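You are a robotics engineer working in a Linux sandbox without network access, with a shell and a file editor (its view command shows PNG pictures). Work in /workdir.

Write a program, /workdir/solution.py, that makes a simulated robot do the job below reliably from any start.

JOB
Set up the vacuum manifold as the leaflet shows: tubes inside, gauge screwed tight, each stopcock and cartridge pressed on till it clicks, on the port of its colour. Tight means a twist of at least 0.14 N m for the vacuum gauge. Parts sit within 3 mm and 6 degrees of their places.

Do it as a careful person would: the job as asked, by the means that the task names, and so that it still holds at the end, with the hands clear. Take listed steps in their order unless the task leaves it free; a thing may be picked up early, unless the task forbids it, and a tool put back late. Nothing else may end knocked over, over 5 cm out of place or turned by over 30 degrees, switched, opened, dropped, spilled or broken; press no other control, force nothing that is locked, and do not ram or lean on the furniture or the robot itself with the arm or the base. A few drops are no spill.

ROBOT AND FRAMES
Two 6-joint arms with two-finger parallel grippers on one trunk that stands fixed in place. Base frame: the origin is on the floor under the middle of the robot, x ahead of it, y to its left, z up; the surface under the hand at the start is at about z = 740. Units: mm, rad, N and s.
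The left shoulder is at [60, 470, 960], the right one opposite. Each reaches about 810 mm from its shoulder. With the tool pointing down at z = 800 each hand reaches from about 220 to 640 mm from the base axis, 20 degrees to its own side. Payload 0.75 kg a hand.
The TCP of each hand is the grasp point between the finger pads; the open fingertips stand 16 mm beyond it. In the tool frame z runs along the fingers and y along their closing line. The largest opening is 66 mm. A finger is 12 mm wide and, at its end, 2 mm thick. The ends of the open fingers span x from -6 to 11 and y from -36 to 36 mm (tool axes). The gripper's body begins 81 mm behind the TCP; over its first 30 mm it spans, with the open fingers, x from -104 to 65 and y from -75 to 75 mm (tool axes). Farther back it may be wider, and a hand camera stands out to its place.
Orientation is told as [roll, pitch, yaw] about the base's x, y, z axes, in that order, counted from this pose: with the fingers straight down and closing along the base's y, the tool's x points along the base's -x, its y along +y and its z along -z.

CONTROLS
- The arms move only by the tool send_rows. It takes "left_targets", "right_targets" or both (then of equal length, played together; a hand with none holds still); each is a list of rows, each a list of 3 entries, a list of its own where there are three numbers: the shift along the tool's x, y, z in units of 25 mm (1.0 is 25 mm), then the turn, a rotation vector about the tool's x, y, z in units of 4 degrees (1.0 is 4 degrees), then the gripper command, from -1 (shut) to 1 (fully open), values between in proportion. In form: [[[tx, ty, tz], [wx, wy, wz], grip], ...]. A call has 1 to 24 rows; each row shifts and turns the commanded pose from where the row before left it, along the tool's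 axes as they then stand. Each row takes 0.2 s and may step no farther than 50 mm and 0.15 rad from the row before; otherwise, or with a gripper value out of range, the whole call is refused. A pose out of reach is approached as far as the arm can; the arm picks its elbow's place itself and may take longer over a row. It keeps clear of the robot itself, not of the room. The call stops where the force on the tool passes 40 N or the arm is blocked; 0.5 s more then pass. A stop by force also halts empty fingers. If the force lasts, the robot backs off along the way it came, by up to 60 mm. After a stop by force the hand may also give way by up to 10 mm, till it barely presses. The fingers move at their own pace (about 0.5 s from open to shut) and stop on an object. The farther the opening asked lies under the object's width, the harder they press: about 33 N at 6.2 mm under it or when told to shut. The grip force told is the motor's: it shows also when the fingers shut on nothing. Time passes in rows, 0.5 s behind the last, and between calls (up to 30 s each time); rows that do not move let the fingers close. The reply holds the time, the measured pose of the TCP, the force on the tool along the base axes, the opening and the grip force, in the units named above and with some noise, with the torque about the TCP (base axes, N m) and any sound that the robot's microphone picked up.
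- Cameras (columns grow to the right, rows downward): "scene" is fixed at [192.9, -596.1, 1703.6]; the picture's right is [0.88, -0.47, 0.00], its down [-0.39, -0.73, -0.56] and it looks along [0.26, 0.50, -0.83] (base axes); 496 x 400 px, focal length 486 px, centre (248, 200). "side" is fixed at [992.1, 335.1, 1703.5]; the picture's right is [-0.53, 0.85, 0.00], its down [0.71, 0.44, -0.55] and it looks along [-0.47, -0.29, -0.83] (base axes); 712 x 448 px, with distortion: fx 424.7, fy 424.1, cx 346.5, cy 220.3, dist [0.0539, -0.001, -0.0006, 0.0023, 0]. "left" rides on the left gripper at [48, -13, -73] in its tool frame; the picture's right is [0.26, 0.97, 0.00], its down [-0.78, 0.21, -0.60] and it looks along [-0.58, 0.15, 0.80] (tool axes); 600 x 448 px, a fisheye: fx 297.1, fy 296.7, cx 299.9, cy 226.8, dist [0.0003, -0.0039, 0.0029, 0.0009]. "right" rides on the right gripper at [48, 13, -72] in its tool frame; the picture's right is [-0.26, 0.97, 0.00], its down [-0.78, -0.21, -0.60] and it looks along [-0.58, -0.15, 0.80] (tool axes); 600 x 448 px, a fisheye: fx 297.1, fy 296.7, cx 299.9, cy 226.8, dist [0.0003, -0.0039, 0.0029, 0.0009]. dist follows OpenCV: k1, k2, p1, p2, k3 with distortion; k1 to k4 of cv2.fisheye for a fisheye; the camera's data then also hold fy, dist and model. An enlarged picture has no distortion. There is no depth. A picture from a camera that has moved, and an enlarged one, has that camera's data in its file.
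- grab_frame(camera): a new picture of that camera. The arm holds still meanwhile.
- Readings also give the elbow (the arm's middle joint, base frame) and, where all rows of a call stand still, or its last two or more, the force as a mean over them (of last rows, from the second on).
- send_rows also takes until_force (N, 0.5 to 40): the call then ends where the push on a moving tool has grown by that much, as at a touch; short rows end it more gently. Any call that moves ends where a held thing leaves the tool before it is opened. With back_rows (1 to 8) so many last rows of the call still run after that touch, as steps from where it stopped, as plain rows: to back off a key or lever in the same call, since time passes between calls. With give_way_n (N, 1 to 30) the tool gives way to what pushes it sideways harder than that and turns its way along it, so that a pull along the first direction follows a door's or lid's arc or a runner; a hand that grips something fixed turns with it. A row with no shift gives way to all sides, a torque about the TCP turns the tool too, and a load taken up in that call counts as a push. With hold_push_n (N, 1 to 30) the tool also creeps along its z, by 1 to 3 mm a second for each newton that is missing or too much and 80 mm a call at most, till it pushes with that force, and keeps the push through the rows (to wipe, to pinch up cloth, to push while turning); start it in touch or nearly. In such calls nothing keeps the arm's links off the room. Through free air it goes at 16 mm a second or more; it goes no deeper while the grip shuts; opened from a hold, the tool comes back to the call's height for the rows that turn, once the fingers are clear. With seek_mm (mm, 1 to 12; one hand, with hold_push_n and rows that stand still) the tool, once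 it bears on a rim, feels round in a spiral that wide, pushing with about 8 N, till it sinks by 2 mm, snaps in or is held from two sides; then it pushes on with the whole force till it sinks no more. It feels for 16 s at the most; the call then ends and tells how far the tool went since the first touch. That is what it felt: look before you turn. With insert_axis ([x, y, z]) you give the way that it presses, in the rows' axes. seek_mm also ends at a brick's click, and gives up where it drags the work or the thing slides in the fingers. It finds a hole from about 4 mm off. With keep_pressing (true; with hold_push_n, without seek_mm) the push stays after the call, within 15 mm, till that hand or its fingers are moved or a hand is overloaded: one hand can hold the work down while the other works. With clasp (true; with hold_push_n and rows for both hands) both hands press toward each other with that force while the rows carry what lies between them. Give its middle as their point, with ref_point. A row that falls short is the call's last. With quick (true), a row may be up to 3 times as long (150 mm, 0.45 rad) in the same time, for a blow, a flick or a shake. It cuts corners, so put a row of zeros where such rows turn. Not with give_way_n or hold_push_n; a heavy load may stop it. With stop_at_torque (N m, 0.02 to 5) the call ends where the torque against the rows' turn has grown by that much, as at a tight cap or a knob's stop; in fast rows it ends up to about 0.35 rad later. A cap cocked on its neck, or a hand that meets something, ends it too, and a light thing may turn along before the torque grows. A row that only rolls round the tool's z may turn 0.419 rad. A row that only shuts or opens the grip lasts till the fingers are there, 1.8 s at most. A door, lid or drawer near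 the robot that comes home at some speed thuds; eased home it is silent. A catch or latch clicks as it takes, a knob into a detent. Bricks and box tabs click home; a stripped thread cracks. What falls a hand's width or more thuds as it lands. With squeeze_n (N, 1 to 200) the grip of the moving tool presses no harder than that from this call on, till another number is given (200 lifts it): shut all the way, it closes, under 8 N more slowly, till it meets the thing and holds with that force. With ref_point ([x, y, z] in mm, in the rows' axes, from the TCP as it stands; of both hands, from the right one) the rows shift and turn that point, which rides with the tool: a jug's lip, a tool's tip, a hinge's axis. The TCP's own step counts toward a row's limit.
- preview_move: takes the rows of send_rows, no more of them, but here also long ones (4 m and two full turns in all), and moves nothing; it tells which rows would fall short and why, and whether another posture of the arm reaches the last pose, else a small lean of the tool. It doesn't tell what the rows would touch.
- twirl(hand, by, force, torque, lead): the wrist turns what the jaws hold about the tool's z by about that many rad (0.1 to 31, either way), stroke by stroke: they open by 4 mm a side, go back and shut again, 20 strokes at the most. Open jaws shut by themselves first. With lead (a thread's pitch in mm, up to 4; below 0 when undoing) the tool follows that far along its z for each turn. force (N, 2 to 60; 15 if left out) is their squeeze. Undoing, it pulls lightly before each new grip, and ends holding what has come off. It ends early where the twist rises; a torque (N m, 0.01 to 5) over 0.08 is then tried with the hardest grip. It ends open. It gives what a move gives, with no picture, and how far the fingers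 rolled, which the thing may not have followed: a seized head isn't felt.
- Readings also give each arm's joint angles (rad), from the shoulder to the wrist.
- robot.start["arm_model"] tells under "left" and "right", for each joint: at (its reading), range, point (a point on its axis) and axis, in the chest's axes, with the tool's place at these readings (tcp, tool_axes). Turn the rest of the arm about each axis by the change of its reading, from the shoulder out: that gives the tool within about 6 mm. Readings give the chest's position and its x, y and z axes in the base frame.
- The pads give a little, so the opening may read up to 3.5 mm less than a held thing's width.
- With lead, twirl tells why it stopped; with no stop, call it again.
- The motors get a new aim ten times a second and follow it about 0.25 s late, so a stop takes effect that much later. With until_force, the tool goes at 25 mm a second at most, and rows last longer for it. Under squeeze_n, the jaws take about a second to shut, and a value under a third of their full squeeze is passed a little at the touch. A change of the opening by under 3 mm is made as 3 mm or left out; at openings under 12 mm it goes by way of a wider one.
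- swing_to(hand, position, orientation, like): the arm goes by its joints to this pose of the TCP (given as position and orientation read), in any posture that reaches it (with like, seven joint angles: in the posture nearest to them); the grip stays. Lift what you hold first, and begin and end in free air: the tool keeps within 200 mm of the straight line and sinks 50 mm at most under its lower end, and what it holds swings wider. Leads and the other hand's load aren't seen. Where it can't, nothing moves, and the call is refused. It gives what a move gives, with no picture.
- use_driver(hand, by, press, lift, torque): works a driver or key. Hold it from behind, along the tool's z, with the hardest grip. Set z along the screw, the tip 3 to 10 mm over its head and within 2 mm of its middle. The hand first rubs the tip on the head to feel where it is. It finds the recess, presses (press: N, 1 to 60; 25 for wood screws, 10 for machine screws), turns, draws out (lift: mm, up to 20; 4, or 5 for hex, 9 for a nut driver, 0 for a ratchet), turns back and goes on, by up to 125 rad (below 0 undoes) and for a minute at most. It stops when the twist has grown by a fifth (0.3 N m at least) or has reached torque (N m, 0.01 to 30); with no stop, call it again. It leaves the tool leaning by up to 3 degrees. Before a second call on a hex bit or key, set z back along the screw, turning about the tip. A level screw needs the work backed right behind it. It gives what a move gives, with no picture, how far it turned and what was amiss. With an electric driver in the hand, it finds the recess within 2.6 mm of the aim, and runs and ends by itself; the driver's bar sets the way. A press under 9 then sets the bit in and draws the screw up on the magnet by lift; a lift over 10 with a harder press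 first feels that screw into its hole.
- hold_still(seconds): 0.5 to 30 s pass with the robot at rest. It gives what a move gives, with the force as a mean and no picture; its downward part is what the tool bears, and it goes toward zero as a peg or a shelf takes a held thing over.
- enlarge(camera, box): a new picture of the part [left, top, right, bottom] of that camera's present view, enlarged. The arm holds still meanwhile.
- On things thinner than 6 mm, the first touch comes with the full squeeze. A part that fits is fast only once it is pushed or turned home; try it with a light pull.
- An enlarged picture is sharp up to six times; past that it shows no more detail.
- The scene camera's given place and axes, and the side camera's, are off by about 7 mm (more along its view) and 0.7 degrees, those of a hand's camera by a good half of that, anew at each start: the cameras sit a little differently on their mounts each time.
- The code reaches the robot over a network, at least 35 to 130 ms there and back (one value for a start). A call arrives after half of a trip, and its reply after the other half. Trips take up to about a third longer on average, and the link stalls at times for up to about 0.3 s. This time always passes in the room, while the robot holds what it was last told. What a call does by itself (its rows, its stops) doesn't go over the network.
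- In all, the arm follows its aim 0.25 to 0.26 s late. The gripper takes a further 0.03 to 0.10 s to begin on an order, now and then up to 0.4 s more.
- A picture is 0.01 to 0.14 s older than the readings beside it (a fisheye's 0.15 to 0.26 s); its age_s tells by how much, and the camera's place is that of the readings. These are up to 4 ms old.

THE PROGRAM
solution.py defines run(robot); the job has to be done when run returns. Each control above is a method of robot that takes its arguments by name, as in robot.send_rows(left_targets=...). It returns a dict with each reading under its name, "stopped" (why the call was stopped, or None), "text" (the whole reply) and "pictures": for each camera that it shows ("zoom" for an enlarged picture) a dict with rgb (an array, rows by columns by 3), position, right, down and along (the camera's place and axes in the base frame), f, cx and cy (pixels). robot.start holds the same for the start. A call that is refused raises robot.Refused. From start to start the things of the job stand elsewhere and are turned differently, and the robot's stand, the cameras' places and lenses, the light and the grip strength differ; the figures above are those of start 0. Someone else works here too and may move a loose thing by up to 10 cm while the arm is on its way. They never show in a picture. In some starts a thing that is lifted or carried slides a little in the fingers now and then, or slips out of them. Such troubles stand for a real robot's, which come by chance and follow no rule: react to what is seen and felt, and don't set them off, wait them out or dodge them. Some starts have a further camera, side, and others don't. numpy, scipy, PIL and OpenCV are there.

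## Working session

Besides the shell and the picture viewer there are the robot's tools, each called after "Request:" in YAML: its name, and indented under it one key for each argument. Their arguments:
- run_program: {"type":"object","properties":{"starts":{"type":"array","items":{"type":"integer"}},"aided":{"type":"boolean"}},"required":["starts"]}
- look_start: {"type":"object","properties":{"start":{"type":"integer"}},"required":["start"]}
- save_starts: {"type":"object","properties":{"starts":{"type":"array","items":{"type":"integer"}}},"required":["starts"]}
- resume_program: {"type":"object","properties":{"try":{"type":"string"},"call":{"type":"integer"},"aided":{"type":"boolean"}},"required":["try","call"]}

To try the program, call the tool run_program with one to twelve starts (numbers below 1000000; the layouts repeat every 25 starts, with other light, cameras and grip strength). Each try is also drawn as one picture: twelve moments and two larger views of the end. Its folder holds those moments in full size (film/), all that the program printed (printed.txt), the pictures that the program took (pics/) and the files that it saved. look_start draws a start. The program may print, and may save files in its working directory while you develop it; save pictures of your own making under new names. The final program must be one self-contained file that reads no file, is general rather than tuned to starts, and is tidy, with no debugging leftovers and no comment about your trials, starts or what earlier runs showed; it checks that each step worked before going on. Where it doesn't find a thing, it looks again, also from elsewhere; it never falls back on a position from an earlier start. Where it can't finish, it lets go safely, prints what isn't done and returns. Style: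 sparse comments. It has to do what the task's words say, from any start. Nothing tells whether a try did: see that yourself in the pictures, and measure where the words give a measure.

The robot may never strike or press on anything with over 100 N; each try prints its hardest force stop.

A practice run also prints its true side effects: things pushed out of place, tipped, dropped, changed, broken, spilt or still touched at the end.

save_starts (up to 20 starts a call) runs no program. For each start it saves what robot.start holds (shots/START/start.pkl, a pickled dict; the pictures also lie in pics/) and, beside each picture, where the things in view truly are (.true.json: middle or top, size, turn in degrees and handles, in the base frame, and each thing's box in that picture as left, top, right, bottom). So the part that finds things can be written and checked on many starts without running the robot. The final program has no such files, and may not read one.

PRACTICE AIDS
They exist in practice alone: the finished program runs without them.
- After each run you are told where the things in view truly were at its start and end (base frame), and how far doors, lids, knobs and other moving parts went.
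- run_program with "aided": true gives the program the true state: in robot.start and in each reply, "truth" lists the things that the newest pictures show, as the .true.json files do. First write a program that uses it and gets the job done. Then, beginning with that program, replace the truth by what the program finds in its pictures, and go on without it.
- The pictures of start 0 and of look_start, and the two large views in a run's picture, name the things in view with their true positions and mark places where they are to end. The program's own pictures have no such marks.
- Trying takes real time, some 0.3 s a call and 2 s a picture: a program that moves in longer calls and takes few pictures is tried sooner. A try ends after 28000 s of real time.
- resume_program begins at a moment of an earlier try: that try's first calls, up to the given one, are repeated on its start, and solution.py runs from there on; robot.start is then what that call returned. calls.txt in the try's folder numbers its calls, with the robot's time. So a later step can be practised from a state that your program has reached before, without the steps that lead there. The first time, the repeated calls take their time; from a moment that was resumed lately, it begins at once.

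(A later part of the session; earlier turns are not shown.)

```bash
cd /workdir; cat src/g_job.py
```

```text
# ---------------------------------------------------------------- handling

HEADINGS = np.arange(-180, 180, 10.0)


def pinch(heading, tilt, point):
    """The tool's pose that pinches this point."""
    return tool(heading, tilt, point) @ shift(z=-PINCH)


class Handling(Skills):
    """Taking things, checking how they sit in the fingers, and setting them into others."""

    def merits(self, arm, stand, point, tilt, opening, rise, clearance, headings=HEADINGS):
        """For each heading, how well the hand gets at this point of a thing at the pose stand."""
        points, merits = hand_points(opening, arm.lens[:3, 3]), []
        for heading in headings:
            T = stand @ pinch(heading, tilt, point)
            merit = min(arm.ease(T), arm.ease(shift(z=rise) @ T), 1.0)
            if merit > -0.3:
                merit = min(merit, (clearance(apply(T, points)) - 2) / 6)
            merits.append(merit - abs(wrap(yaw_of(stand) + heading - arm.bearing(T[:3, 3]))) / 600)
        return np.array(merits)

    def reach_for(self, arm, thing, local, opening, rise):
        """Brings the open fingers round a point of the thing; gives the thing's pose, or None if it has been moved."""
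        before = thing.pose
        self.travel(arm, shift(z=rise) @ before @ local, OPEN)
        seen = self.measure(arm, thing)
        if seen is None:
            self.locate(arm, thing)
        if apart(before, thing.pose)[0] > 10 or apart(before, thing.pose)[1] > 0.08:
            return None
        if seen is None:
            seen = thing.pose
            self.travel(arm, shift(z=rise) @ seen @ local, OPEN)
        arm.grip = opening
        self.slide(arm, shift(z=rise - 4) @ seen @ local, step=3)
        self.slide(arm, seen @ local, step=6)
        closer = self.measure(arm, thing)
        seen = seen if closer is None or apart(closer @ local, seen @ local)[0] > 5 else closer
        self.settle(arm, seen @ local, tolerance=1.0, tries=4)
        return seen

    def close_on(self, arm, name, shape, stand, point, width, corners):
        """Shuts the fingers on a thing at the pose stand, and tells whether they hold it."""
        self.jaws((arm, 0.0))
        if not width - 5 < arm.gap < width + 4:
            self.jaws((arm, width + 12))
            return False
        held = inv(arm.place()) @ stand
        arm.held = Held(name, shape, shift(y=-apply(held, point)[1]) @ held, point, corners)
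        return True

    def rise(self, arm, height, step=8.0):
        here = arm.place()
        self.slide(arm, self.raised(arm, here, here[2, 3] + height), step, free=False)

    def inspect(self, arm, view=None):
        """Measures how the held thing sits in the fingers; tells whether it was seen there."""
        held = arm.held
        if view is None:
            view = self.picture(arm, apply(inv(arm.lens) @ held.pose, held.corners))
        view.blockers = view.blockers[:1]
        across = unit(held.pose[1, :3] * [1, 1, 0])
        frame = pose(np.c_[np.cross(across, UP), across, UP], held.point)
        sigma = (3, 0.6, 3, 0.015, 0.06, 0.06)
        X = inv(arm.lens) @ held.pose
        fit = Fit(view, held.shape, X, sigma, frame=frame)
        if fit.score < 0.8:
            guesses = [X @ frame @ twist([x, 0, z, 0, turn, 0]) @ inv(frame) for x, z, turn in
                       itertools.product(range(-8, 9, 2), range(-16, 11, 2), np.arange(-0.3, 0.31, 0.03))]
            fits = [Fit(view, held.shape, guess, sigma, frame=frame)
                    for guess in best_guesses(view, held.shape, X, guesses, 4)]
            fit = max([fit] + fits, key=lambda fit: fit.score - 0.01 * apart(fit.X, X)[0])
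        if fit.score < 0.55 or fit.count < 20:
            return False
        held.pose = arm.lens @ fit.X
        return True

    def present(self, arm, thing, seat, heights):
        """Brings the held thing over its seat in the other, lower after each look; gives the seat's pose."""
        for _ in range(3):
            goal = thing.pose @ seat
            for i, height in enumerate(heights):
                over = shift(z=height) @ goal @ inv(arm.held.pose)
                if i:
                    self.slide(arm, over, step=5)
                else:
                    self.travel(arm, over)
                self.inspect(arm)
                seen = self.measure(arm, thing)
                if seen is None and not i:
                    break
                goal = goal if seen is None else seen @ seat
            else:
                return goal
            self.locate(arm, thing)
        raise Failed(f'the {thing.name} is not seen past the {arm.held.name}')

    def align(self, arm, goal, height, tolerance=1.0):
        self.settle(arm, shift(z=height) @ goal @ inv(arm.held.pose), arm.held.pose[:3, 3], tolerance)

    def height_over(self, arm, goal):
        return (inv(goal) @ arm.place() @ arm.held.pose)[2, 3]

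    def lower(self, arm, goal, height, push=0.0, step=4.0):
        """Moves the held thing straight to a height over the goal; gives the height that it got to."""
        path = arm.line(shift(z=height) @ goal @ inv(arm.held.pose), step)
        self.follow(arm, path + path[-1:], np.r_[np.linspace(arm.push, push, len(path)), push], free=False)
        return self.height_over(arm, goal)

    def let_go(self, arm, opening, rise):
        arm.load = 0.0
        self.jaws((arm, arm.grip))
        self.jaws((arm, opening))
        arm.held = None
        self.rise(arm, rise)


# ---------------------------------------------------------------- the job

THREAD_TOP = -4.6  # the gauge's foot under the port's top as the thread begins
GAUGE_SEAT = -9.7
SOCKET = 9.0  # how deep a stopcock or a cartridge sits
STROKE = 2.6
TIGHT = 0.27  # N m as read, of which up to 0.1 is the wrist's friction


class Job(Handling):

    def prepare(self):
        for arm in self.arms:
            home = self.home(arm)
            angles = Rotation.from_matrix(home[:3, :3] @ DOWN).as_euler('xyz')
            self.call('swing_to', hand=arm.side, position=list(home[:3, 3]), orientation=list(angles),
                      like=[0, 0, 0, 1.7, 0, 1.4, 0])
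            arm.aim = home
        self.jaws((self.left, OPEN), (self.right, OPEN))
        room = self.room
        for arm, things in ((self.left, [room.carrier, room.lid, room.tank]),
                            (self.right, [room.cocks, room.cartridges, room.tubes, room.tank])):
            side = np.sign(arm.shoulder[1])
            points = [(x, side * y) for x, y in ((420, 300), (600, 320), (480, 80), (330, 200), (600, 200), (480, 450),
                                                 (660, 420), (330, 400), (400, 0))]
            for point in points:
                self.travel(arm, self.look_pose(arm, [*point, TABLE], 340))
                if self.calibrate_lens(arm):
                    break
            self.survey(arm, things, points)
            for thing in things:
                if thing.spot is not None:
                    self.locate(arm, thing)
            self.park(arm)

    def tank_place(self):
        """A free place for the tank at which the right hand reaches all the ports and the left hand its middle."""
        tank, left, right = self.room.tank, self.left, self.right
        lid = RIM - LID_PLUG + PORT_TOP
        options = []
        for x, y, yaw in itertools.product(range(300, 500, 10), range(-60, 121, 10), range(-125, -50, 5)):
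            T = shift(x, y, TABLE) @ spin(yaw)
            gauge, port, knob = apply(T, [(*GAUGE_PORT, lid + 45), (*PORTS[0], lid + 95), np.add(KNOB, [0, 0, RIM + 15])])
            if apply(T, [(-130, -58, 0), (130, -58, 0)])[:, 0].min() > 240:
                cost = (3 * max(right.stretch(pinch(0, 0, gauge)) - 565, 0)
                        + max(right.stretch(pinch(right.bearing(port), 30, port)) - 560, 0)
                        + max(left.stretch(pinch(0, 0, knob)) - 570, 0)
                        + 0.03 * apart(T, tank.pose)[0] + 5 * apart(T, tank.pose)[1])
                options.append((cost, T))
        clearance = self.room.obstacles(skip=[tank])
        ring = Shape(8).rect(-130, 130, -58, 58, 0).points
        walls = np.vstack([ring + [0, 0, z] for z in (3, 14, 26, 45, 80)])
        best = np.inf, tank.pose
        for cost, T in sorted(options, key=lambda option: option[0]):
            if cost > best[0]:
                break
            least = clearance(apply(T, walls), table=False)
            if least > 8 and cost + 2 * max(25 - least, 0) < best[0]:
                way = np.vstack([apply(between(tank.pose, T, share), walls) for share in (0.2, 0.4, 0.6, 0.8)])
                if clearance(way, table=False) > 8:
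                    best = cost + 2 * max(25 - least, 0), T
        return best[1]

    def grip_tank(self, goal):
        """Both hands take the tank by its end walls; tells whether they hold it."""
        tank = self.room.tank
        clearance, tilts = self.room.obstacles(skip=[tank]), range(0, 50, 5)
        for arm, end in ((self.left, -125.7), (self.right, 125.7)):
            point = (end, 0, RIM - 16)
            # Near full stretch the joints' friction reads as a large force.
            merits = [min(0.5, *(self.merits(arm, T, point, tilt, 34, 45, clearance, [90])[0] for T in (tank.pose, goal)))
                      - max(arm.stretch(tank.pose @ pinch(90, tilt, point)) - 470, 0) / 200 - tilt / 400 for tilt in tilts]
            if self.reach_for(arm, tank, pinch(90, tilts[np.argmax(merits)], point), 34, 40) is None:
                return False
        self.jaws((self.left, 0.0), (self.right, 0.0))
        return all(4 < arm.gap < 13 for arm in self.arms)

    def carry_tank(self, goal):
        tank = self.room.tank
        grips = {arm: inv(tank.pose) @ arm.place() for arm in self.arms}
        for _ in range(8):
            start = tank.pose
            count = int(max(apart(start, goal)[0], 130 * apart(start, goal)[1]) / 5) + 2
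            poses = [shift(z=z) @ start for z in (2, 4, 6)]
            poses += [shift(z=6) @ between(start, goal, (i + 1) / count) for i in range(count)]
            poses += [shift(z=z) @ goal for z in (6, 4, 2, 0, 0)]
            push = [-2, -4, -5] + [-5] * count + [-5, -5, -4, -2, 0]
            try:
                self.send({arm: arm.rows_along([arm.solve(T @ grips[arm]) for T in poses], push) for arm in self.arms})
            except Stopped:
                pass
            tank.put(between(*(arm.place() @ inv(grips[arm]) for arm in self.arms), 0.5))
            if apart(tank.pose, goal)[0] < 12 or min(arm.gap for arm in self.arms) < 4:
                return

    def draw_tank(self):
        """Moves the tank to where the right hand can work on all of it."""
        tank = self.room.tank
        for _ in range(4):
            goal = self.tank_place()
            if apart(tank.pose, goal)[0] < 20 and apart(tank.pose, goal)[1] < 0.2:
                return
            if self.grip_tank(goal):
                self.carry_tank(goal)
            self.jaws((self.left, 34), (self.right, 34))
            for arm in self.arms:
                self.rise(arm, 45)
            self.park(self.right)
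            self.locate(self.left, tank)

    def fetch(self, thing, point, width, goal, opening, rise, load):
        """The left hand takes the carrier or the lid, closing across it."""
        arm, headings, tilts = self.left, np.array([0.0, 180.0]), range(0, 35, 5)
        for _ in range(4):
            clearance = self.room.obstacles(skip=[thing])
            merits = np.array([np.minimum(self.merits(arm, thing.pose, point, tilt, opening, 60, clearance, headings),
                                          self.merits(arm, goal, point, tilt, opening, rise, lambda _: 10, headings))
                               - tilt / 150 for tilt in tilts])
            i, j = np.unravel_index(merits.argmax(), merits.shape)
            seen = self.reach_for(arm, thing, pinch(headings[j], tilts[i], point), opening, 40)
            if seen is None:
                continue
            if self.close_on(arm, thing.name, thing.body, seen, point, width, thing.body.corners()):
                thing.carried, arm.load = True, load
                self.rise(arm, 40)
                self.inspect(arm)
                return
            self.rise(arm, 40)
        raise Failed(f'the {thing.name} could not be taken')

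    def watch(self):
        """Where the tank is for the left hand, from one picture of the right camera that also shows what is held."""
        arm, tank = self.left, self.room.tank
        here = arm.place() @ arm.held.pose
        X = inv(self.right.place() @ self.right.lens)
        view = self.picture(self.right, apply(X, np.vstack([apply(here, arm.held.corners), apply(tank.pose, tank.body.corners())])))
        view.blockers.append((finger_solids(arm.gap), X @ arm.place(), 3.0))
        held = Fit(view, arm.held.shape, X @ here, (3, 0.01))
        if self.measure(self.right, tank, view, [(arm.held.cover, held.X, 1.0)]) is None:
            return None
        if held.score < 0.6:
            return tank.pose
        return level(here @ inv(held.X) @ self.fit.X)

    def hover(self, thing, seat):
        """Brings what the left hand holds just over the tank's rim; gives the pose of its seat."""
        arm, tank, height = self.left, self.room.tank, RIM - seat
        for _ in range(3):
            self.travel(self.right, self.look_pose(self.right, apply(tank.pose, [20, 0, RIM + 45]), 310, (35, 25)), OPEN)
            before = tank.pose
            self.travel(arm, shift(z=RIM + 16) @ before @ inv(arm.held.pose))
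            self.inspect(arm)
            seen = self.watch()
            if seen is not None and apart(seen, before)[0] < 12:
                self.align(arm, shift(z=seat) @ seen, height + 8)
                closer = self.watch()
                goal = shift(z=seat) @ (seen if closer is None else closer)
                self.align(arm, goal, height + 6)
                return goal
            self.park(arm)
            self.locate(self.right, tank)
        raise Failed(f'the {thing.name} could not be brought over the tank')

    def set_in(self, thing, seat, opening, rise):
        """Lowers the carrier or the lid onto its seat in the tank, lets go, and looks whether it sits there."""
        arm, tank = self.left, self.room.tank
        for _ in range(4):
            goal = self.hover(thing, seat)
            entered = RIM - seat - 11
            if self.lower(arm, goal, entered, step=3) < entered + 6:
                if entered > 10:
                    self.lower(arm, goal, 10, step=6)
                if self.lower(arm, goal, -3, push=1.5, step=2.5) < 3:
                    break
            self.lower(arm, goal, RIM - seat + 15)
        else:
            raise Failed(f'the {thing.name} does not go into the tank')
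        thing.height, thing.carried = TABLE + seat, False
        thing.put(goal)
        self.let_go(arm, opening, rise)
        seen = self.locate(arm, thing)
        self.park(arm)
        if lean_of(seen) > 2 or abs(seen[2, 3] - thing.height) > 4 or apart(seen, shift(z=seat) @ tank.pose)[0] > 7:
            raise Failed(f'the {thing.name} does not sit in the tank')

    def put_carrier(self):
        self.fetch(self.room.carrier, KNOB, 18, shift(z=RIM) @ self.room.tank.pose, 34, 25, 1.5)
        self.set_in(self.room.carrier, TANK_FLOOR, 28, 70)

    def put_lid(self):
        self.fetch(self.room.lid, BAR, 29.5, shift(z=RIM) @ self.room.tank.pose, 46, 25, 3.5)
        self.set_in(self.room.lid, RIM - LID_PLUG, 44, 50)

    def take(self, rack, key, target, seat, opening, depth):
        """The right hand takes a part out of its rack, in a grip that also suits its seat; gives that seat."""
        arm, (kind, position) = self.right, rack.parts[key]
        point, tilts = (0, 0, kind.grip), [0] if kind is GAUGE else range(15, 50, 5)
        headings = HEADINGS[np.abs(wrap(2 * HEADINGS)) <= 50] if kind is STOPCOCK else HEADINGS
        for _ in range(4):
            clearance, options = self.room.obstacles(without=key), []
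            for tilt in tilts:
                here = self.merits(arm, rack.pose @ shift(*position), point, tilt, opening, 60, clearance, headings)
                there = self.merits(arm, target.pose @ seat, point, tilt, opening, depth + 20, clearance, headings)
                i = np.minimum(here, there).argmax() if kind is STOPCOCK else here.argmax()
                j = i if kind is STOPCOCK else there.argmax()
                options.append((min(here[i], there[j]) - abs(tilt - 27) / 100, tilt, headings[i], headings[j]))
            self.choice = max(options)
            _, tilt, heading, final = max(options)
            local = shift(*position) @ pinch(heading, tilt, point)
            seen = self.reach_for(arm, rack, local, opening, kind.length - kind.grip + 20)
            if seen is None:
                continue
            corners = np.vstack([Shape(6).ring(z, kind.radius).points for z in np.linspace(0, kind.length, 8)])
            if self.close_on(arm, kind.name, kind.shape, seen @ shift(*position), point, 2 * kind.radius, corners):
                del rack.parts[key]
                self.rise(arm, rack.body.points[:, 2].max() - kind.foot + 12, 5)
                self.inspect(arm)
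                return seat @ spin(final - heading)
            self.rise(arm, 40)
        raise Failed(f'a {kind.name} could not be taken')

    def put_tube(self, i):
        arm, carrier = self.right, self.room.carrier
        position = (*PORTS[i], 4.0)
        seat = self.take(self.room.tubes, ('tube', 4 - i), carrier, shift(*position) @ shift(z=12), 27, RIM - 20)
        for _ in range(4):
            goal = self.present(arm, carrier, seat @ shift(z=-12), [RIM - TANK_FLOOR + 12, HOLE_TOP + 4])
            self.align(arm, goal, HOLE_TOP + 1, 1.4)
            if self.lower(arm, goal, HOLE_TOP - 16) < HOLE_TOP - 10:
                self.lower(arm, goal, 10)
                carrier.parts['tube', i] = TUBE, position
                self.let_go(arm, 22, 60)
                return
            self.rise(arm, 30)
        raise Failed('a tube does not go into the carrier')

    def roll(self, goal, height, angle, push=0.0, step=0.1):
        """Rolls the right wrist to this angle, with the gauge's axis kept on the port's."""
        arm = self.right
        yaw, turn = yaw_of(inv(goal) @ arm.place() @ arm.held.pose), angle - arm.q[5]
        turns = np.linspace(0, np.degrees(turn), int(abs(turn) / step) + 2)[1:]
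        path = [arm.solve(goal @ shift(z=height) @ spin(yaw - t) @ inv(arm.held.pose)) for t in turns]
        self.send({arm: arm.rows_along(path, push) + arm.still(2)})

    def twist_felt(self):
        return self.right.reply['right_wrist_torque'][2]

    def start_gauge(self, seat):
        """Sets the held gauge into its port and turns it into the thread; gives the port's pose."""
        arm, lid = self.right, self.room.lid
        for _ in range(4):
            goal = self.present(arm, lid, seat, [30, 10])
            self.roll(goal, 8, -STROKE, step=0.13)
            goal = goal @ spin(yaw_of(inv(goal) @ arm.place() @ arm.held.pose))
            self.align(arm, goal, 4)
            self.lower(arm, goal, THREAD_TOP - 1, push=1.5, step=2)
            if self.height_over(arm, goal) < THREAD_TOP + 2.5:
                self.roll(goal, THREAD_TOP - 1.5, STROKE, push=2)
                self.inspect(arm)
                if self.height_over(arm, goal) < THREAD_TOP + 1.2:
                    return goal
                self.roll(goal, THREAD_TOP + 3, -STROKE - 0.3)
            self.rise(arm, 25)
        raise Failed('the gauge does not find its thread')

    def tighten_gauge(self, goal):
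        """Screws the gauge down stroke by stroke, in a grip that slips before the thread could strip."""
        arm = self.right
        for stroke in range(1, 9):
            height = max(THREAD_TOP - 1.25 * stroke, GAUGE_SEAT)
            self.jaws((arm, 52))
            self.roll(goal, height, -STROKE, step=0.13)
            self.jaws((arm, 0.0), squeeze_n=22 if stroke < 5 else 30)
            if arm.gap < 34:
                raise Failed('the gauge has come out of its port')
            tight = 0
            while arm.q[5] < STROKE - 0.3 or tight and arm.q[5] < STROKE + 0.2:
                turn = 0.15 if tight else min(1.0 if stroke > 1 else 2.5, STROKE - arm.q[5])
                self.roll(goal, height - 1, arm.q[5] + turn, push=0.5, step=0.04 if tight else 0.08)
                tight = tight + 1 if self.twist_felt() > TIGHT else 0
                if tight > 1:
                    return
        raise Failed('the gauge does not get tight')

    def put_gauge(self):
        arm, lid = self.right, self.room.lid
        self.locate(arm, lid)
        goal = self.start_gauge(self.take(self.room.cocks, ('gauge', 0), lid, shift(*GAUGE_PORT, PORT_TOP), 56, 20))
        self.tighten_gauge(goal)
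        lid.parts['gauge', 0] = GAUGE, (*GAUGE_PORT, PORT_TOP + GAUGE_SEAT)
        self.let_go(arm, 56, 45)

    def match(self, rack):
        """For each port, the key of the rack's part that has its colour."""
        lid, keys = self.room.lid, [key for key, (kind, _) in rack.parts.items() if kind.paint]
        self.locate(self.right, rack)
        ports, parts = np.array([lid.hues[i] for i in range(5)]), np.array([rack.hues[key] for key in keys])
        misses = np.abs(np.angle(np.outer(ports, parts.conj())))
        rows, columns = linear_sum_assignment(misses ** 2)
        self.choice = np.degrees(np.angle(ports)), np.degrees(np.angle(parts)), columns
        return [keys[j] for j in columns]

    def press(self, goal):
        """Presses the held part down and eases off again, harder each time, till it clicks."""
        arm = self.right
        for push in (10, 13, 16, 19):
            seated = arm.solve(shift(z=-0.5) @ goal @ inv(arm.held.pose))
            ramp = push * np.array([0.3, 0.5, 0.7, 0.85, 1, 1, 1, 1, 0.7, 0.4, 0.15, 0.05])
            self.heard = ''
            self.follow(arm, [seated] * len(ramp), ramp, free=False)
            if 'snap' in self.heard or 'click' in self.heard:
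                return True
            if self.height_over(arm, goal) < -2.5:
                self.inspect(arm)
        return False

    def put_part(self, rack, key, seat):
        arm, lid, kind = self.right, self.room.lid, rack.parts[key][0]
        seat = self.take(rack, key, lid, seat, 28, SOCKET)
        for _ in range(4):
            goal = self.present(arm, lid, seat, [SOCKET + 25, SOCKET + 5])
            self.align(arm, goal, SOCKET + 2, 1.1)
            self.lower(arm, goal, SOCKET - 4, step=2)
            if self.lower(arm, goal, 0, push=2.5, step=2) < SOCKET - 2 and self.press(goal):
                lid.parts[kind.name, key[1]] = kind, tuple(seat[:3, 3])
                self.let_go(arm, 26, 45)
                return
            self.rise(arm, 25)
        raise Failed(f'a {kind.name} does not click in')

    def put_cock(self, i):
        if i == 0:
            self.order = self.match(self.room.cocks)
        self.put_part(self.room.cocks, self.order[i], shift(*PORTS[i], PORT_TOP - SOCKET))

    def put_cartridge(self, i):
        if i == 0:
            self.order = self.match(self.room.cartridges)
        self.put_part(self.room.cartridges, self.order[i], shift(*PORTS[i], PORT_TOP + STOPCOCK.length - 2 * SOCKET))

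    def finish(self):
        self.locate(self.right, self.room.lid)
        self.park(self.right)

    def steps(self):
        return ([('prepare',), ('draw_tank',), ('put_carrier',)] + [('put_tube', i) for i in range(5)]
                + [('put_lid',), ('put_gauge',)] + [('put_cock', i) for i in range(5)]
                + [('put_cartridge', i) for i in range(5)] + [('finish',)])


def run(robot):
    job = Job(robot)
    for name, *arguments in job.steps():
        try:
            getattr(job, name)(*arguments)
        except Failed as failure:
            print('Not done:', name, failure)
            return
```

```bash
cd /workdir; cat dev.py; cat lg.sh; cat mont.py
```

```text
"""Development harness: logging, overlays and checkpoints around core.py."""
import sys, os, time, pickle, traceback, numpy as np, cv2
import core
from core import *
np.set_printoptions(precision=1,suppress=True,linewidth=200,legacy='1.25')
N={'call':0,'pic':0}
def overlay(view,shape,X,im=None,k=1):
    if im is None: im=cv2.resize(view.rgb[...,::-1].astype(np.uint8),None,fx=k,fy=k,interpolation=cv2.INTER_CUBIC)
    P,uv,n,w,sh=view.edges(shape,X)
    if len(P):
        off,f=view.nearest_edge(uv,n,3,2.0)
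        for p,o,g in zip(uv,off,f): cv2.circle(im,tuple((((p+.5)*k-.5)*16).astype(int)),18,(0,255,0) if g and abs(o)<1.1 else (0,0,255),-1,cv2.LINE_AA,4)
    return im
def save(name,im):
    os.makedirs('ov',exist_ok=True); cv2.imwrite(f"ov/{N['call']:03d}_{name}.jpg",im,[1,90])
class Proxy:
    def __init__(s,robot): s.r=robot; s.start=robot.start; s.Refused=robot.Refused
    def __getattr__(s,k):
        f=getattr(s.r,k)
        def g(**kw):
            N['call']+=1
            r=f(**kw)
            if 'truth' in r: N['truth']=r['truth']
            extra=[l for l in r['text'].split('\n') if l and not l.startswith(('time_s','left_','right_','chest','left joints','right joints')) and k not in('enlarge','grab_frame')]
            if extra or r.get('stopped'): log('  >>',k,r.get('stopped'),'|',' / '.join(extra)[:400])
            return r
        return g
def log(*a): print(f"[{N['call']}]",*a,file=open('log.txt','a'),flush=True)
def wrapm(cls,name,after):
    f=getattr(cls,name)
    def g(s,*a,**k):
        t=time.process_time(); r=f(s,*a,**k); after(s,r,time.process_time()-t,*a,**k); return r
    setattr(cls,name,g)
_init=Fit.__init__
def finit(s,view,shape,X,*a,**k):
    _init(s,view,shape,X,*a,**k); s.view,s.shape,s.X0=view,shape,X; N.setdefault('fits',[]).append(s); N['fits']=N['fits'][-12:]
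Fit.__init__=finit
def bestfit(view=None):
    v=view or N['fits'][-1].view; sh=N['fits'][-1].shape
    return max([f for f in N['fits'] if f.view is v and f.shape is sh],key=lambda f:f.score)
def a_lens(s,r,t,arm):
    f=bestfit(); log('lens',arm.side,r,'%.2f'%f.score,arm.lens[:3,3],np.degrees(rotvec(arm.lens[:3,:3])),'%.1fs'%t); save('lens',overlay(f.view,f.shape,f.X))
def a_hunt(s,r,t,arm,view,thing,*a):
    fs=[f for f in N['fits'] if f.view is view and f.shape is N['fits'][-1].shape]
    log('hunt',arm.side,thing.name,None if r is None else ((view.camera@r.X)[:3,3],round(yaw_of(view.camera@r.X),1),'lean %.1f'%lean_of(view.camera@r.X),'%.2f %.2f'%(r.score,r.share)),'all',' '.join('%.2f/%.2f'%(f.score,f.share) for f in fs),'%.1fs'%t)
    f=r or bestfit(view); save('hunt_'+thing.name.replace(' ','_'),overlay(view,f.shape,f.X))
def a_measure(s,r,t,arm,thing,*a,**k):
    f=bestfit(); d=untwist(inv(N['pred'])@f.X)
    log('measure',arm.side,thing.name,'FAIL' if r is None else (r[:3,3],round(yaw_of(r),1),'lean %.1f'%lean_of(r)),'sc %.2f sh %.2f n %d'%(f.score,f.share,f.count),'d',d[:3],np.degrees(d[3:]),'%.1fs'%t)
    save(thing.name.replace(' ','_'),overlay(f.view,f.shape,f.X)); dump(thing.name,f,thing.parts)
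_m=Skills.measure
def m2(s,arm,thing,*a,**k):
    N['pred']=inv(arm.place()@arm.lens)@thing.pose; return _m(s,arm,thing,*a,**k)
Skills.measure=m2
wrapm(Skills,'calibrate_lens',a_lens); wrapm(Skills,'hunt',a_hunt); wrapm(Skills,'measure',a_measure)
def a_move(name):
    def f(s,r,t,arm,goal,*a,**k):
        h=arm.place(); log(name,arm.side,goal[:3,3],'miss',h[:3,3]-goal[:3,3],'%.1f deg'%np.degrees(apart(h,goal)[1]),'gap',arm.gap,'str %.0f'%arm.stretch(goal),'q5 %.2f'%arm.q[4],'bias',arm.bias*1000)
    return f
for n in ('travel','slide'): wrapm(Skills,n,a_move(n))
def report(job):
    for arm in job.arms: log('calib',arm.side,np.degrees(arm.offsets),arm.flange[:3,3],np.degrees(rotvec(arm.flange[:3,:3])))
    for t in job.room.things: log('thing',t.name,t.spot)
def checkpoint(job,name):
    rb=job.robot; job.robot=None
    for a in job.arms: a.robot=None
    keep={k:job.__dict__.pop(k) for k in ('view','fit') if k in job.__dict__}
    pickle.dump((N['call'],job),open(f'ck_{name}.pkl','wb'))
    job.robot=rb; job.__dict__.update(keep); log('checkpoint',name)
def restore(robot,f):
    N['call'],job=pickle.load(open(f,'rb')); job.robot=Proxy(robot)
    kinds={k.name:k for k in (TUBE,STOPCOCK,CARTRIDGE,GAUGE)}
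    for t,b in zip(job.room.things,Room(job.arms).things):
        t.__dict__.setdefault('hues',{}); t.body=b.body; t.parts={k:(kinds[v[0].name],v[1]) for k,v in t.parts.items()}
    return job
def a_inspect(s,r,t,arm,*a,**k):
    f=bestfit(); H=arm.lens@f.X; d=untwist(inv(N['held'])@H); p=apply(H,arm.held.point)
    log('inspect',arm.held.name,r,'sc %.2f sh %.2f n %d'%(f.score,f.share,f.count),'pinch',p,'tip d',H[:3,3]-N['held'][:3,3],'rot',np.degrees(N['held'][:3,:3]@d[3:]),'lean %.1f'%lean_of(arm.place()@H),'gap',arm.gap,'%.1fs'%t)
    save('held_'+arm.held.name.replace(' ','_'),overlay(f.view,f.shape,f.X)); dump('held_'+arm.held.name,f,{})
_i=Handling.inspect
def i2(s,arm,*a,**k):
    N['held']=arm.held.pose.copy(); return _i(s,arm,*a,**k)
Handling.inspect=i2
wrapm(Handling,'inspect',a_inspect)
def frc(arm): return np.array(arm.reply.get(arm.side+'_mean force') or arm.reply[arm.side+'_contact_force'])
def a_lower(s,r,t,arm,goal,height,push=0,**k):
    d=untwist(inv(goal)@arm.place()@arm.held.pose); log('lower to',round(height,1),'push',push,'got',d[:3],np.degrees(d[3:]),'F',frc(arm),'gap',arm.gap)
wrapm(Handling,'lower',a_lower)
wrapm(Skills,'jaws',lambda s,r,t,*a,**k:log('jaws',[(x.side,o,x.gap,x.reply[x.side+'_grasp_force'],x.place()[:3,3]) for x,o in a]))
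wrapm(Job,'tank_place',lambda s,r,t:log('tank_place',r[:3,3],yaw_of(r),'%.1fs'%t))
wrapm(Job,'take',lambda s,r,t,*a:log('took',a[1],getattr(s,'choice',None),'%.1fs'%t))
def steps(job,names):
    try:
        for n in names:
            log('=====',n); p=n.split(':'); getattr(job,p[0])(*map(int,p[1:])); checkpoint(job,n.replace(':',''))
    except Exception: log(traceback.format_exc()); print(traceback.format_exc()[-600:])
    report(job)

_l=Arm.learn
def l2(s):
    print(s.side,s.load,*s.q,*s.sense,*(s.angles(s.aim)-s.lead(s.q,0*s.sense)+s.bias),file=open('learn.txt','a')); _l(s)
Arm.learn=l2
def a_watch(s,r,t):
    arm=s.left; fs=[f for f in N['fits'] if f.shape is arm.held.shape]; f=fs[-1]
    log('watch held sc %.2f n %d'%(f.score,f.count),'FAIL' if r is None else (untwist(inv(r)@arm.place()@arm.held.pose)*[1,1,1,57,57,57],'vs tank',untwist(inv(s.room.tank.pose)@r)*[1,1,1,57,57,57]))
    save('watch',overlay(f.view,f.shape,f.X,overlay(s.view,s.room.tank.shape(),s.fit.X)))
wrapm(Job,'watch',a_watch)

_s=Skills.send
def s2(s,rows,**k):
    _s(s,rows,**k)
    for a in rows:
        aim=a.aim; g=a.felt_aim()
        print(N['call'],a.side,a.load,a.push,*a.q,*(g[:3,3]-aim[:3,3]),*rotvec(g[:3,:3]@aim[:3,:3].T),*(a.angles(g)-a.angles(aim)),*a.sense,file=open('drift.txt','a'))
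Skills.send=s2

def a_roll(s,r,t,goal,*a,**k):
    arm=s.right; T=inv(goal)@arm.place()@arm.held.pose; log('roll',T[:3,3],'q6 %.2f'%arm.q[5],'F',frc(arm),'Tz',s.twist_felt(),'gap',arm.gap)
wrapm(Job,'roll',a_roll)
wrapm(Job,'match',lambda s,r,t,*a:log('match',s.choice))

def dump(name,f,parts):
    if not N.get('dump'): return
    v=f.view; os.makedirs('pk',exist_ok=True)
    pic=dict(rgb=v.rgb.astype(np.uint8),f=v.focal[0],fy=v.focal[1],cx=v.centre[0]+.5,cy=v.centre[1]+.5,dist=v.dist,model='fisheye' if v.dist is not None else '')
    pickle.dump((pic,v.camera,v.blockers[:1],f.X,{k:p[1] for k,p in parts.items()}),open(f"pk/{N['call']:03d}_{name.replace(' ','_')}.pkl",'wb'))
wrapm(Job,'press',lambda s,r,t,goal:log('press',r,'h %.1f'%s.height_over(s.right,goal),frc(s.right)))
ALL=['prepare','draw_tank','put_carrier']+['put_tube:%d'%i for i in range(5)]+['put_lid','put_gauge']+['put_cock:%d'%i for i in range(5)]+['put_cartridge:%d'%i for i in range(5)]+['finish']
#!/bin/bash
# usage: lg.sh [run prefix] [width]
d=$(ls -d /workdir/runs/${1:-}* | tail -1)
sed 's/ bias.*//; s/array//g; s/  */ /g; s/\[ /[/g; s/ \]/]/g' $d/log.txt | cut -c1-${2:-200}
import sys, cv2, numpy as np
def mont(files, out, cols=3, size=None, rot=False, labels=True):
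    ims=[cv2.imread(f) if isinstance(f,str) else f for f in files]
    if rot: ims=[cv2.rotate(i,cv2.ROTATE_180) for i in ims]
    if size: ims=[cv2.resize(i,(size,int(size*i.shape[0]/i.shape[1])),interpolation=cv2.INTER_AREA if size<i.shape[1] else cv2.INTER_CUBIC) for i in ims]
    h=max(i.shape[0] for i in ims); w=max(i.shape[1] for i in ims)
    rows=(len(ims)+cols-1)//cols
    M=np.zeros((rows*h,cols*w,3),np.uint8)
    for k,i in enumerate(ims):
        y,x=k//cols*h,k%cols*w
        M[y:y+i.shape[0],x:x+i.shape[1]]=i
        if labels and isinstance(files[k],str):
            cv2.putText(M,'/'.join(files[k].split('/')[-3::2])[:-4],(x+3,y+14),cv2.FONT_HERSHEY_SIMPLEX,0.45,(0,255,255),1)
    cv2.imwrite(out,M)
if __name__=='__main__':
    import argparse
    p=argparse.ArgumentParser(); p.add_argument('files',nargs='+'); p.add_argument('-o',default='tmp/m.png'); p.add_argument('-c',type=int,default=3); p.add_argument('-s',type=int); p.add_argument('-r',action='store_true')
    a=p.parse_args(); mont(a.files,a.o,a.c,a.s,a.r)
```

```bash
cd /workdir; ls runs/023_start3/ov | head -60; ./lg.sh 023_start3 220 | sed -n '/put_carrier/,$p' | head -70
```

```text
005_lens.jpg
007_hunt_lid.jpg
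007_hunt_tank.jpg
007_hunt_tube_carrier.jpg
009_hunt_lid.jpg
009_hunt_tank.jpg
011_hunt_tank.jpg
013_tube_carrier.jpg
015_lid.jpg
017_tank.jpg
020_lens.jpg
022_hunt_cartridge_rack.jpg
022_hunt_stopcock_rack.jpg
022_hunt_tube_rack.jpg
024_hunt_tube_rack.jpg
026_stopcock_rack.jpg
028_cartridge_rack.jpg
030_tube_rack.jpg
032_tank.jpg
035_tank.jpg
038_tank.jpg
042_tank.jpg
045_tank.jpg
054_tank.jpg
057_tube_carrier.jpg
060_tube_carrier.jpg
063_held_tube_carrier.jpg
067_held_tube_carrier.jpg
068_tank.jpg
068_watch.jpg
070_tank.jpg
070_watch.jpg
081_held_tube_carrier.jpg
082_tank.jpg
082_watch.jpg
087_tank.jpg
087_watch.jpg
095_held_tube_carrier.jpg
096_tank.jpg
096_watch.jpg
099_tank.jpg
099_watch.jpg
108_held_tube_carrier.jpg
109_tank.jpg
109_watch.jpg
116_tank.jpg
116_watch.jpg
[54] ===== put_carrier
[56] travel left [416.4 353.4 867.8] miss [0.9 0.2 0.6] 0.4 deg gap 65.8 str 392 q5 0.96
[57] measure left tube carrier (([398.8, 359.6, 739.7]), -109.0, 'lean 0.2') sc 0.92 sh 0.66 n 337 d [0.9 -2.3 1.] [0.2 -0.5 -0.1] 0.1s
[58] slide left [416.1 355. 864.6] miss [0.4 -0.6 0.5] 0.3 deg gap 33.8 str 389 q5 0.94
[59] slide left [416.1 355. 828.6] miss [-0.6 0.2 -1.9] 0.5 deg gap 33.8 str 381 q5 0.83
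[60] measure left tube carrier (([398.4, 359.9, 738.9]), -108.9, 'lean 0.1') sc 0.89 sh 0.53 n 255 d [0.2 -0.8 -0.2] [0. -0.1 -0.] 0.1s
[61] jaws [('left', 0.0, 16.9, 31.9, ([415.7, 355.5, 826.6]))]
[62] slide left [415.7 355.5 866.6] miss [-0.4 -0.2 0.9] 0.6 deg gap 16.9 str 390 q5 0.94
[63] inspect tube carrier True sc 0.90 sh 0.41 n 198 pinch [-0.7 0.3 10.3] tip d [-0.4 0.2 -0.5] rot [0.1 -0. -0.] lean 0.2 gap 16.9 0.0s
[64] travel right [223.2 -109.5 1038.4] miss [-0.6 2.3 -2.8] 0.5 deg gap 65.8 str 382 q5 0.90
[66] travel left [367. 28.9 948.7] miss [0.1 1. 2.3] 0.6 deg gap 16.9 str 557 q5 1.39
[67] inspect tube carrier True sc 0.87 sh 0.41 n 189 pinch [-0.5 0.2 10.7] tip d [0.1 0. 0.4] rot [-0.1 -0.1 0.] lean 0.7 gap 16.9 0.0s
[68] measure right tank (([350.8, 22. , 740.]), -70.3, 'lean 0.8') sc 0.91 sh 0.56 n 323 d [-0.6 0.5 -0.8] [0.7 -0.4 -0.2] 0.1s
[68] watch held sc 0.65 n 257 (([1.7, 3. , 120.6, 0.2, -0.7, 0.]), 'vs tank', ([-1.6, -2.4, 2.5, 0. , 0. , -0.1]))
[69] slide left [364.2 29.7 943.2] miss [-0.5 -0.1 1.1] 0.3 deg gap 16.9 str 553 q5 1.38
[70] measure right tank (([350.8, 21.8, 740.3]), -70.3, 'lean 0.8') sc 0.98 sh 0.52 n 325 d [-0. 0.5 0.1] [0.8 -0.4 -0.2] 0.1s
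[70] watch held sc 0.62 n 256 (([0. , -0.6, 113.9, -0. , -0.2, 0.]), 'vs tank', ([-1.2, -2.4, 2.8, 0. , 0. , 0.]))
[71] slide left [364.2 29.4 941.3] miss [-0.2 -0.6 2.6] 0.4 deg gap 16.9 str 553 q5 1.37
[72] slide left [364.2 29.4 941.3] miss [-0.4 -0.8 2.6] 0.4 deg gap 16.9 str 553 q5 1.37
[73] slide left [364.2 29.4 941.3] miss [-0.1 -0.2 2.4] 0.3 deg gap 16.9 str 553 q5 1.37
[74] lower to 86.0 push 0 got [1.7 -0. 91.8] [0. -0.7 -0.2] F [3.1 -3.9 3.1] gap 16.9
[75] lower to 10 push 0 got [7.5 0.7 39.3] [0.4 -2.2 0.] F [-6. 8.8 19.4] gap 16.9
[76] lower to -3 push 1.5 got [11.6 2. 20.1] [0.7 -2.9 0.] F [4.6 -4.5 16.] gap 12.2
[78] lower to 112.0 push 0 got [-0.9 -0.8 109.4] [0.1 -0.1 0.2] F [0.5 -2.2 -3.7] gap 12.3
[79] travel right [222.9 -109.3 1037.9] miss [-0. -1. 2.4] 0.3 deg gap 65.8 str 382 q5 0.89
[80] travel left [366.8 29.1 948.6] miss [-1.2 -0.1 2.9] 0.4 deg gap 12.3 str 557 q5 1.40
[81] inspect tube carrier False sc 0.33 sh 0.35 n 61 pinch [-9.4 -0.1 0.1] tip d [-18.3 -0.9 -10.5] rot [0.5 -7.2 1.] lean 7.5 gap 12.3 0.2s
[82] measure right tank (([350.2, 22. , 739.9]), -70.2, 'lean 0.5') sc 0.97 sh 0.56 n 340 d [-0.4 0.2 -0.1] [0.5 -0.3 -0.1] 0.1s
[82] watch held sc 0.26 n 104 (([0.2, -1. , 123.9, 0.1, -0.3, 0.2]), 'vs tank', ([0., 0., 0., 0., 0., 0.]))
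[83] slide left [366.6 29. 940.5] miss [-0.5 -0.4 2.6] 0.5 deg gap 12.3 str 554 q5 1.37
[84] slide left [366.6 29. 940.5] miss [0.1 -0.6 2.3] 0.6 deg gap 12.3 str 554 q5 1.37
[85] slide left [366.6 29. 940.5] miss [-0.4 -0.9 2.2] 0.5 deg gap 12.3 str 554 q5 1.37
[86] slide left [366.6 29. 940.5] miss [-0.5 -0.3 -0.3] 0.5 deg gap 12.3 str 554 q5 1.36
[87] measure right tank (([350.5, 21.9, 740.2]), -70.4, 'lean 0.6') sc 0.97 sh 0.52 n 318 d [-0.2 0.7 0.3] [0.6 -0.3 -0.2] 0.1s
[87] watch held sc 0.28 n 113 (([0.6, -0.4, 112.7, 0.1, -0.4, -0.2]), 'vs tank', ([0., 0., 0., 0., 0., 0.]))
[88] lower to 86.0 push 0 got [1.1 -0.7 88.1] [-0. -0.4 0.1] F [0.3 -1.6 -1.2] gap 12.3
[89] lower to 10 push 0 got [2.4 1.1 21.3] [0.3 -0.7 -0.1] F [2.1 0.5 9.2] gap 12.2
[90] lower to -3 push 1.5 got [5.3 2.2 19.8] [0.5 -1.9 -0.2] F [-8.2 15. 15.] gap 11.8
[92] lower to 112.0 push 0 got [-3. -1.3 110.1] [-0. 0.2 0.3] F [-6.4 10.6 -7.4] gap 11.7
[93] travel right [222.6 -109.4 1037.8] miss [-0.2 -0.3 -3.5] 0.6 deg gap 65.8 str 382 q5 0.89
[94] travel left [366.4 29. 948.4] miss [-1.7 2. -2.3] 0.2 deg gap 11.7 str 557 q5 1.39
[95] inspect tube carrier False sc 0.31 sh 0.36 n 51 pinch [-9.2 -0.1 0.7] tip d [-16.5 -0.8 -9.9] rot [0.4 -5.7 -0.1] lean 5.6 gap 11.7 0.2s
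[96] measure right tank (([349.8, 21.7, 739.8]), -70.4, 'lean 0.4') sc 0.98 sh 0.55 n 336 d [-0.2 -0.1 -0.1] [0.4 -0.2 -0.1] 0.1s
[96] watch held sc 0.29 n 114 (([-2.6, -0.8, 118.7, 0.1, 0.1, 0.2]), 'vs tank', ([0., 0., 0., 0., 0., 0.]))
[97] slide left [366.2 28.9 940.4] miss [-0.3 -1.4 4.1] 0.7 deg gap 11.7 str 554 q5 1.37
[98] slide left [366.2 28.9 940.4] miss [-0.7 0.3 0.7] 0.3 deg gap 11.7 str 554 q5 1.38
[99] measure right tank (([350.3, 21.5, 739.8]), -70.4, 'lean 0.5') sc 0.98 sh 0.51 n 326 d [0.2 0.6 -0.] [0.5 -0.3 -0.1] 0.1s
[99] watch held sc 0.34 n 138 (([-0.5, -0.7, 113.8, -0.1, -0.1, -0.3]), 'vs tank', ([0., 0., 0., 0., 0., 0.]))
[100] slide left [366.2 28.8 938.4] miss [-0.3 0. 1.2] 0.2 deg gap 11.7 str 553 q5 1.37
[101] lower to 86.0 push 0 got [-0.6 -0.8 85.7] [-0.1 -0.1 0.] F [2.4 -4.5 1.2] gap 11.7
[102] lower to 10 push 0 got [1.5 -0. 19.6] [-0.1 -0.6 -0.1] F [1.8 -2. 9.1] gap 11.5
[103] lower to -3 push 1.5 got [5.6 1.7 18.3] [0.7 -2. -0.1] F [-1.6 5.1 18.7] gap 11.2
[105] lower to 112.0 push 0 got [-4.2 -1.9 109.9] [-0.2 0.3 -0.] F [-7.3 10.4 -6.9] gap 11.1
[106] travel right [222.3 -109.6 1037.8] miss [-0.2 -0.3 2.2] 0.3 deg gap 65.8 str 382 q5 0.89
[107] travel left [366.2 28.8 948.4] miss [-2.1 2.4 -4.3] 0.2 deg gap 11.1 str 557 q5 1.38
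[108] inspect tube carrier False sc 0.27 sh 0.38 n 47 pinch [5.4 0.5 1.7] tip d [0.8 0.1 -8.7] rot [0.2 -3.5 -1.2] lean 3.4 gap 11.1 0.2s
[109] measure right tank (([349.9, 21.4, 739.7]), -70.4, 'lean 0.3') sc 0.98 sh 0.58 n 358 d [0.1 0.2 -0.1] [0.3 -0.1 -0.1] 0.1s
[109] watch held sc 0.28 n 113 (([-3.3, -1.2, 116.7, -0. , 0.1, -0.1]), 'vs tank', ([0., 0., 0., 0., 0., 0.]))
[110] slide left [366.1 28.7 940.4] miss [-1.3 1.4 -1.2] 0.2 deg gap 11.1 str 554 q5 1.37
[111] slide left [366.1 28.7 940.4] miss [-1.4 1.3 -2.4] 0.1 deg gap 11.1 str 554 q5 1.37
[112] slide left [366.1 28.7 940.4] miss [-1.4 1.3 -2.5] 0.1 deg gap 11.1 str 554 q5 1.37
[113] slide left [366.1 28.7 940.4] miss [-0.8 0.7 0.] 0.1 deg gap 11.1 str 554 q5 1.37
[114] slide left [366.1 28.7 940.4] miss [-0.8 1.1 1.1] 0.1 deg gap 11.1 str 554 q5 1.38
[115] slide left [366.1 28.7 940.4] miss [0.2 -0.9 0.4] 0.5 deg gap 11.1 str 554 q5 1.37
[116] measure right tank (([349.4, 21.6, 739.8]), -70.4, 'lean 0.3') sc 0.98 sh 0.51 n 325 d [-0.3 -0.1 0.1] [0.3 -0.1 -0.] 0.1s
[116] watch held sc 0.27 n 113 (([1.7, 0.2, 113.4, 0.1, -0.5, 0.]), 'vs tank', ([0., 0., 0., 0., 0., 0.]))
[117] slide left [366. 28.7 938.4] miss [-0. -1. 2.1] 0.5 deg gap 11.1 str 553 q5 1.36
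[118] slide left [366. 28.7 938.4] miss [0.7 -0.3 1.9] 0.5 deg gap 11.1 str 553 q5 1.37
[119] slide left [366. 28.7 938.4] miss [-0.1 -0.3 1.6] 0.3 deg gap 11.1 str 553 q5 1.37
[120] lower to 86.0 push 0 got [-0.2 -0.2 89.7] [0.2 -0.3 -0.] F [-3. 4.2 -2.2] gap 11.1
```

```bash
cd /workdir; ls runs/023_start3/pics | head -40; python3 mont.py runs/023_start3/ov/070_watch.jpg runs/023_start3/ov/082_watch.jpg runs/023_start3/ov/067_held_tube_carrier.jpg runs/023_start3/ov/081_held_tube_carrier.jpg -o tmp/a.png -c 2 -s 750
```

```text
000_left.json
000_left.png
000_right.json
000_right.png
000_scene.json
000_scene.png
000_side.json
000_side.png
006_zoom.json
006_zoom.png
008_left.json
008_left.png
011_left.json
011_left.png
013_left.json
013_left.png
016_zoom.json
016_zoom.png
018_zoom.json
018_zoom.png
021_zoom.json
021_zoom.png
025_zoom.json
025_zoom.png
027_right.json
027_right.png
030_right.json
030_right.png
033_zoom.json
033_zoom.png
035_zoom.json
035_zoom.png
038_zoom.json
038_zoom.png
041_zoom.json
041_zoom.png
046_zoom.json
046_zoom.png
049_zoom.json
049_zoom.png
```

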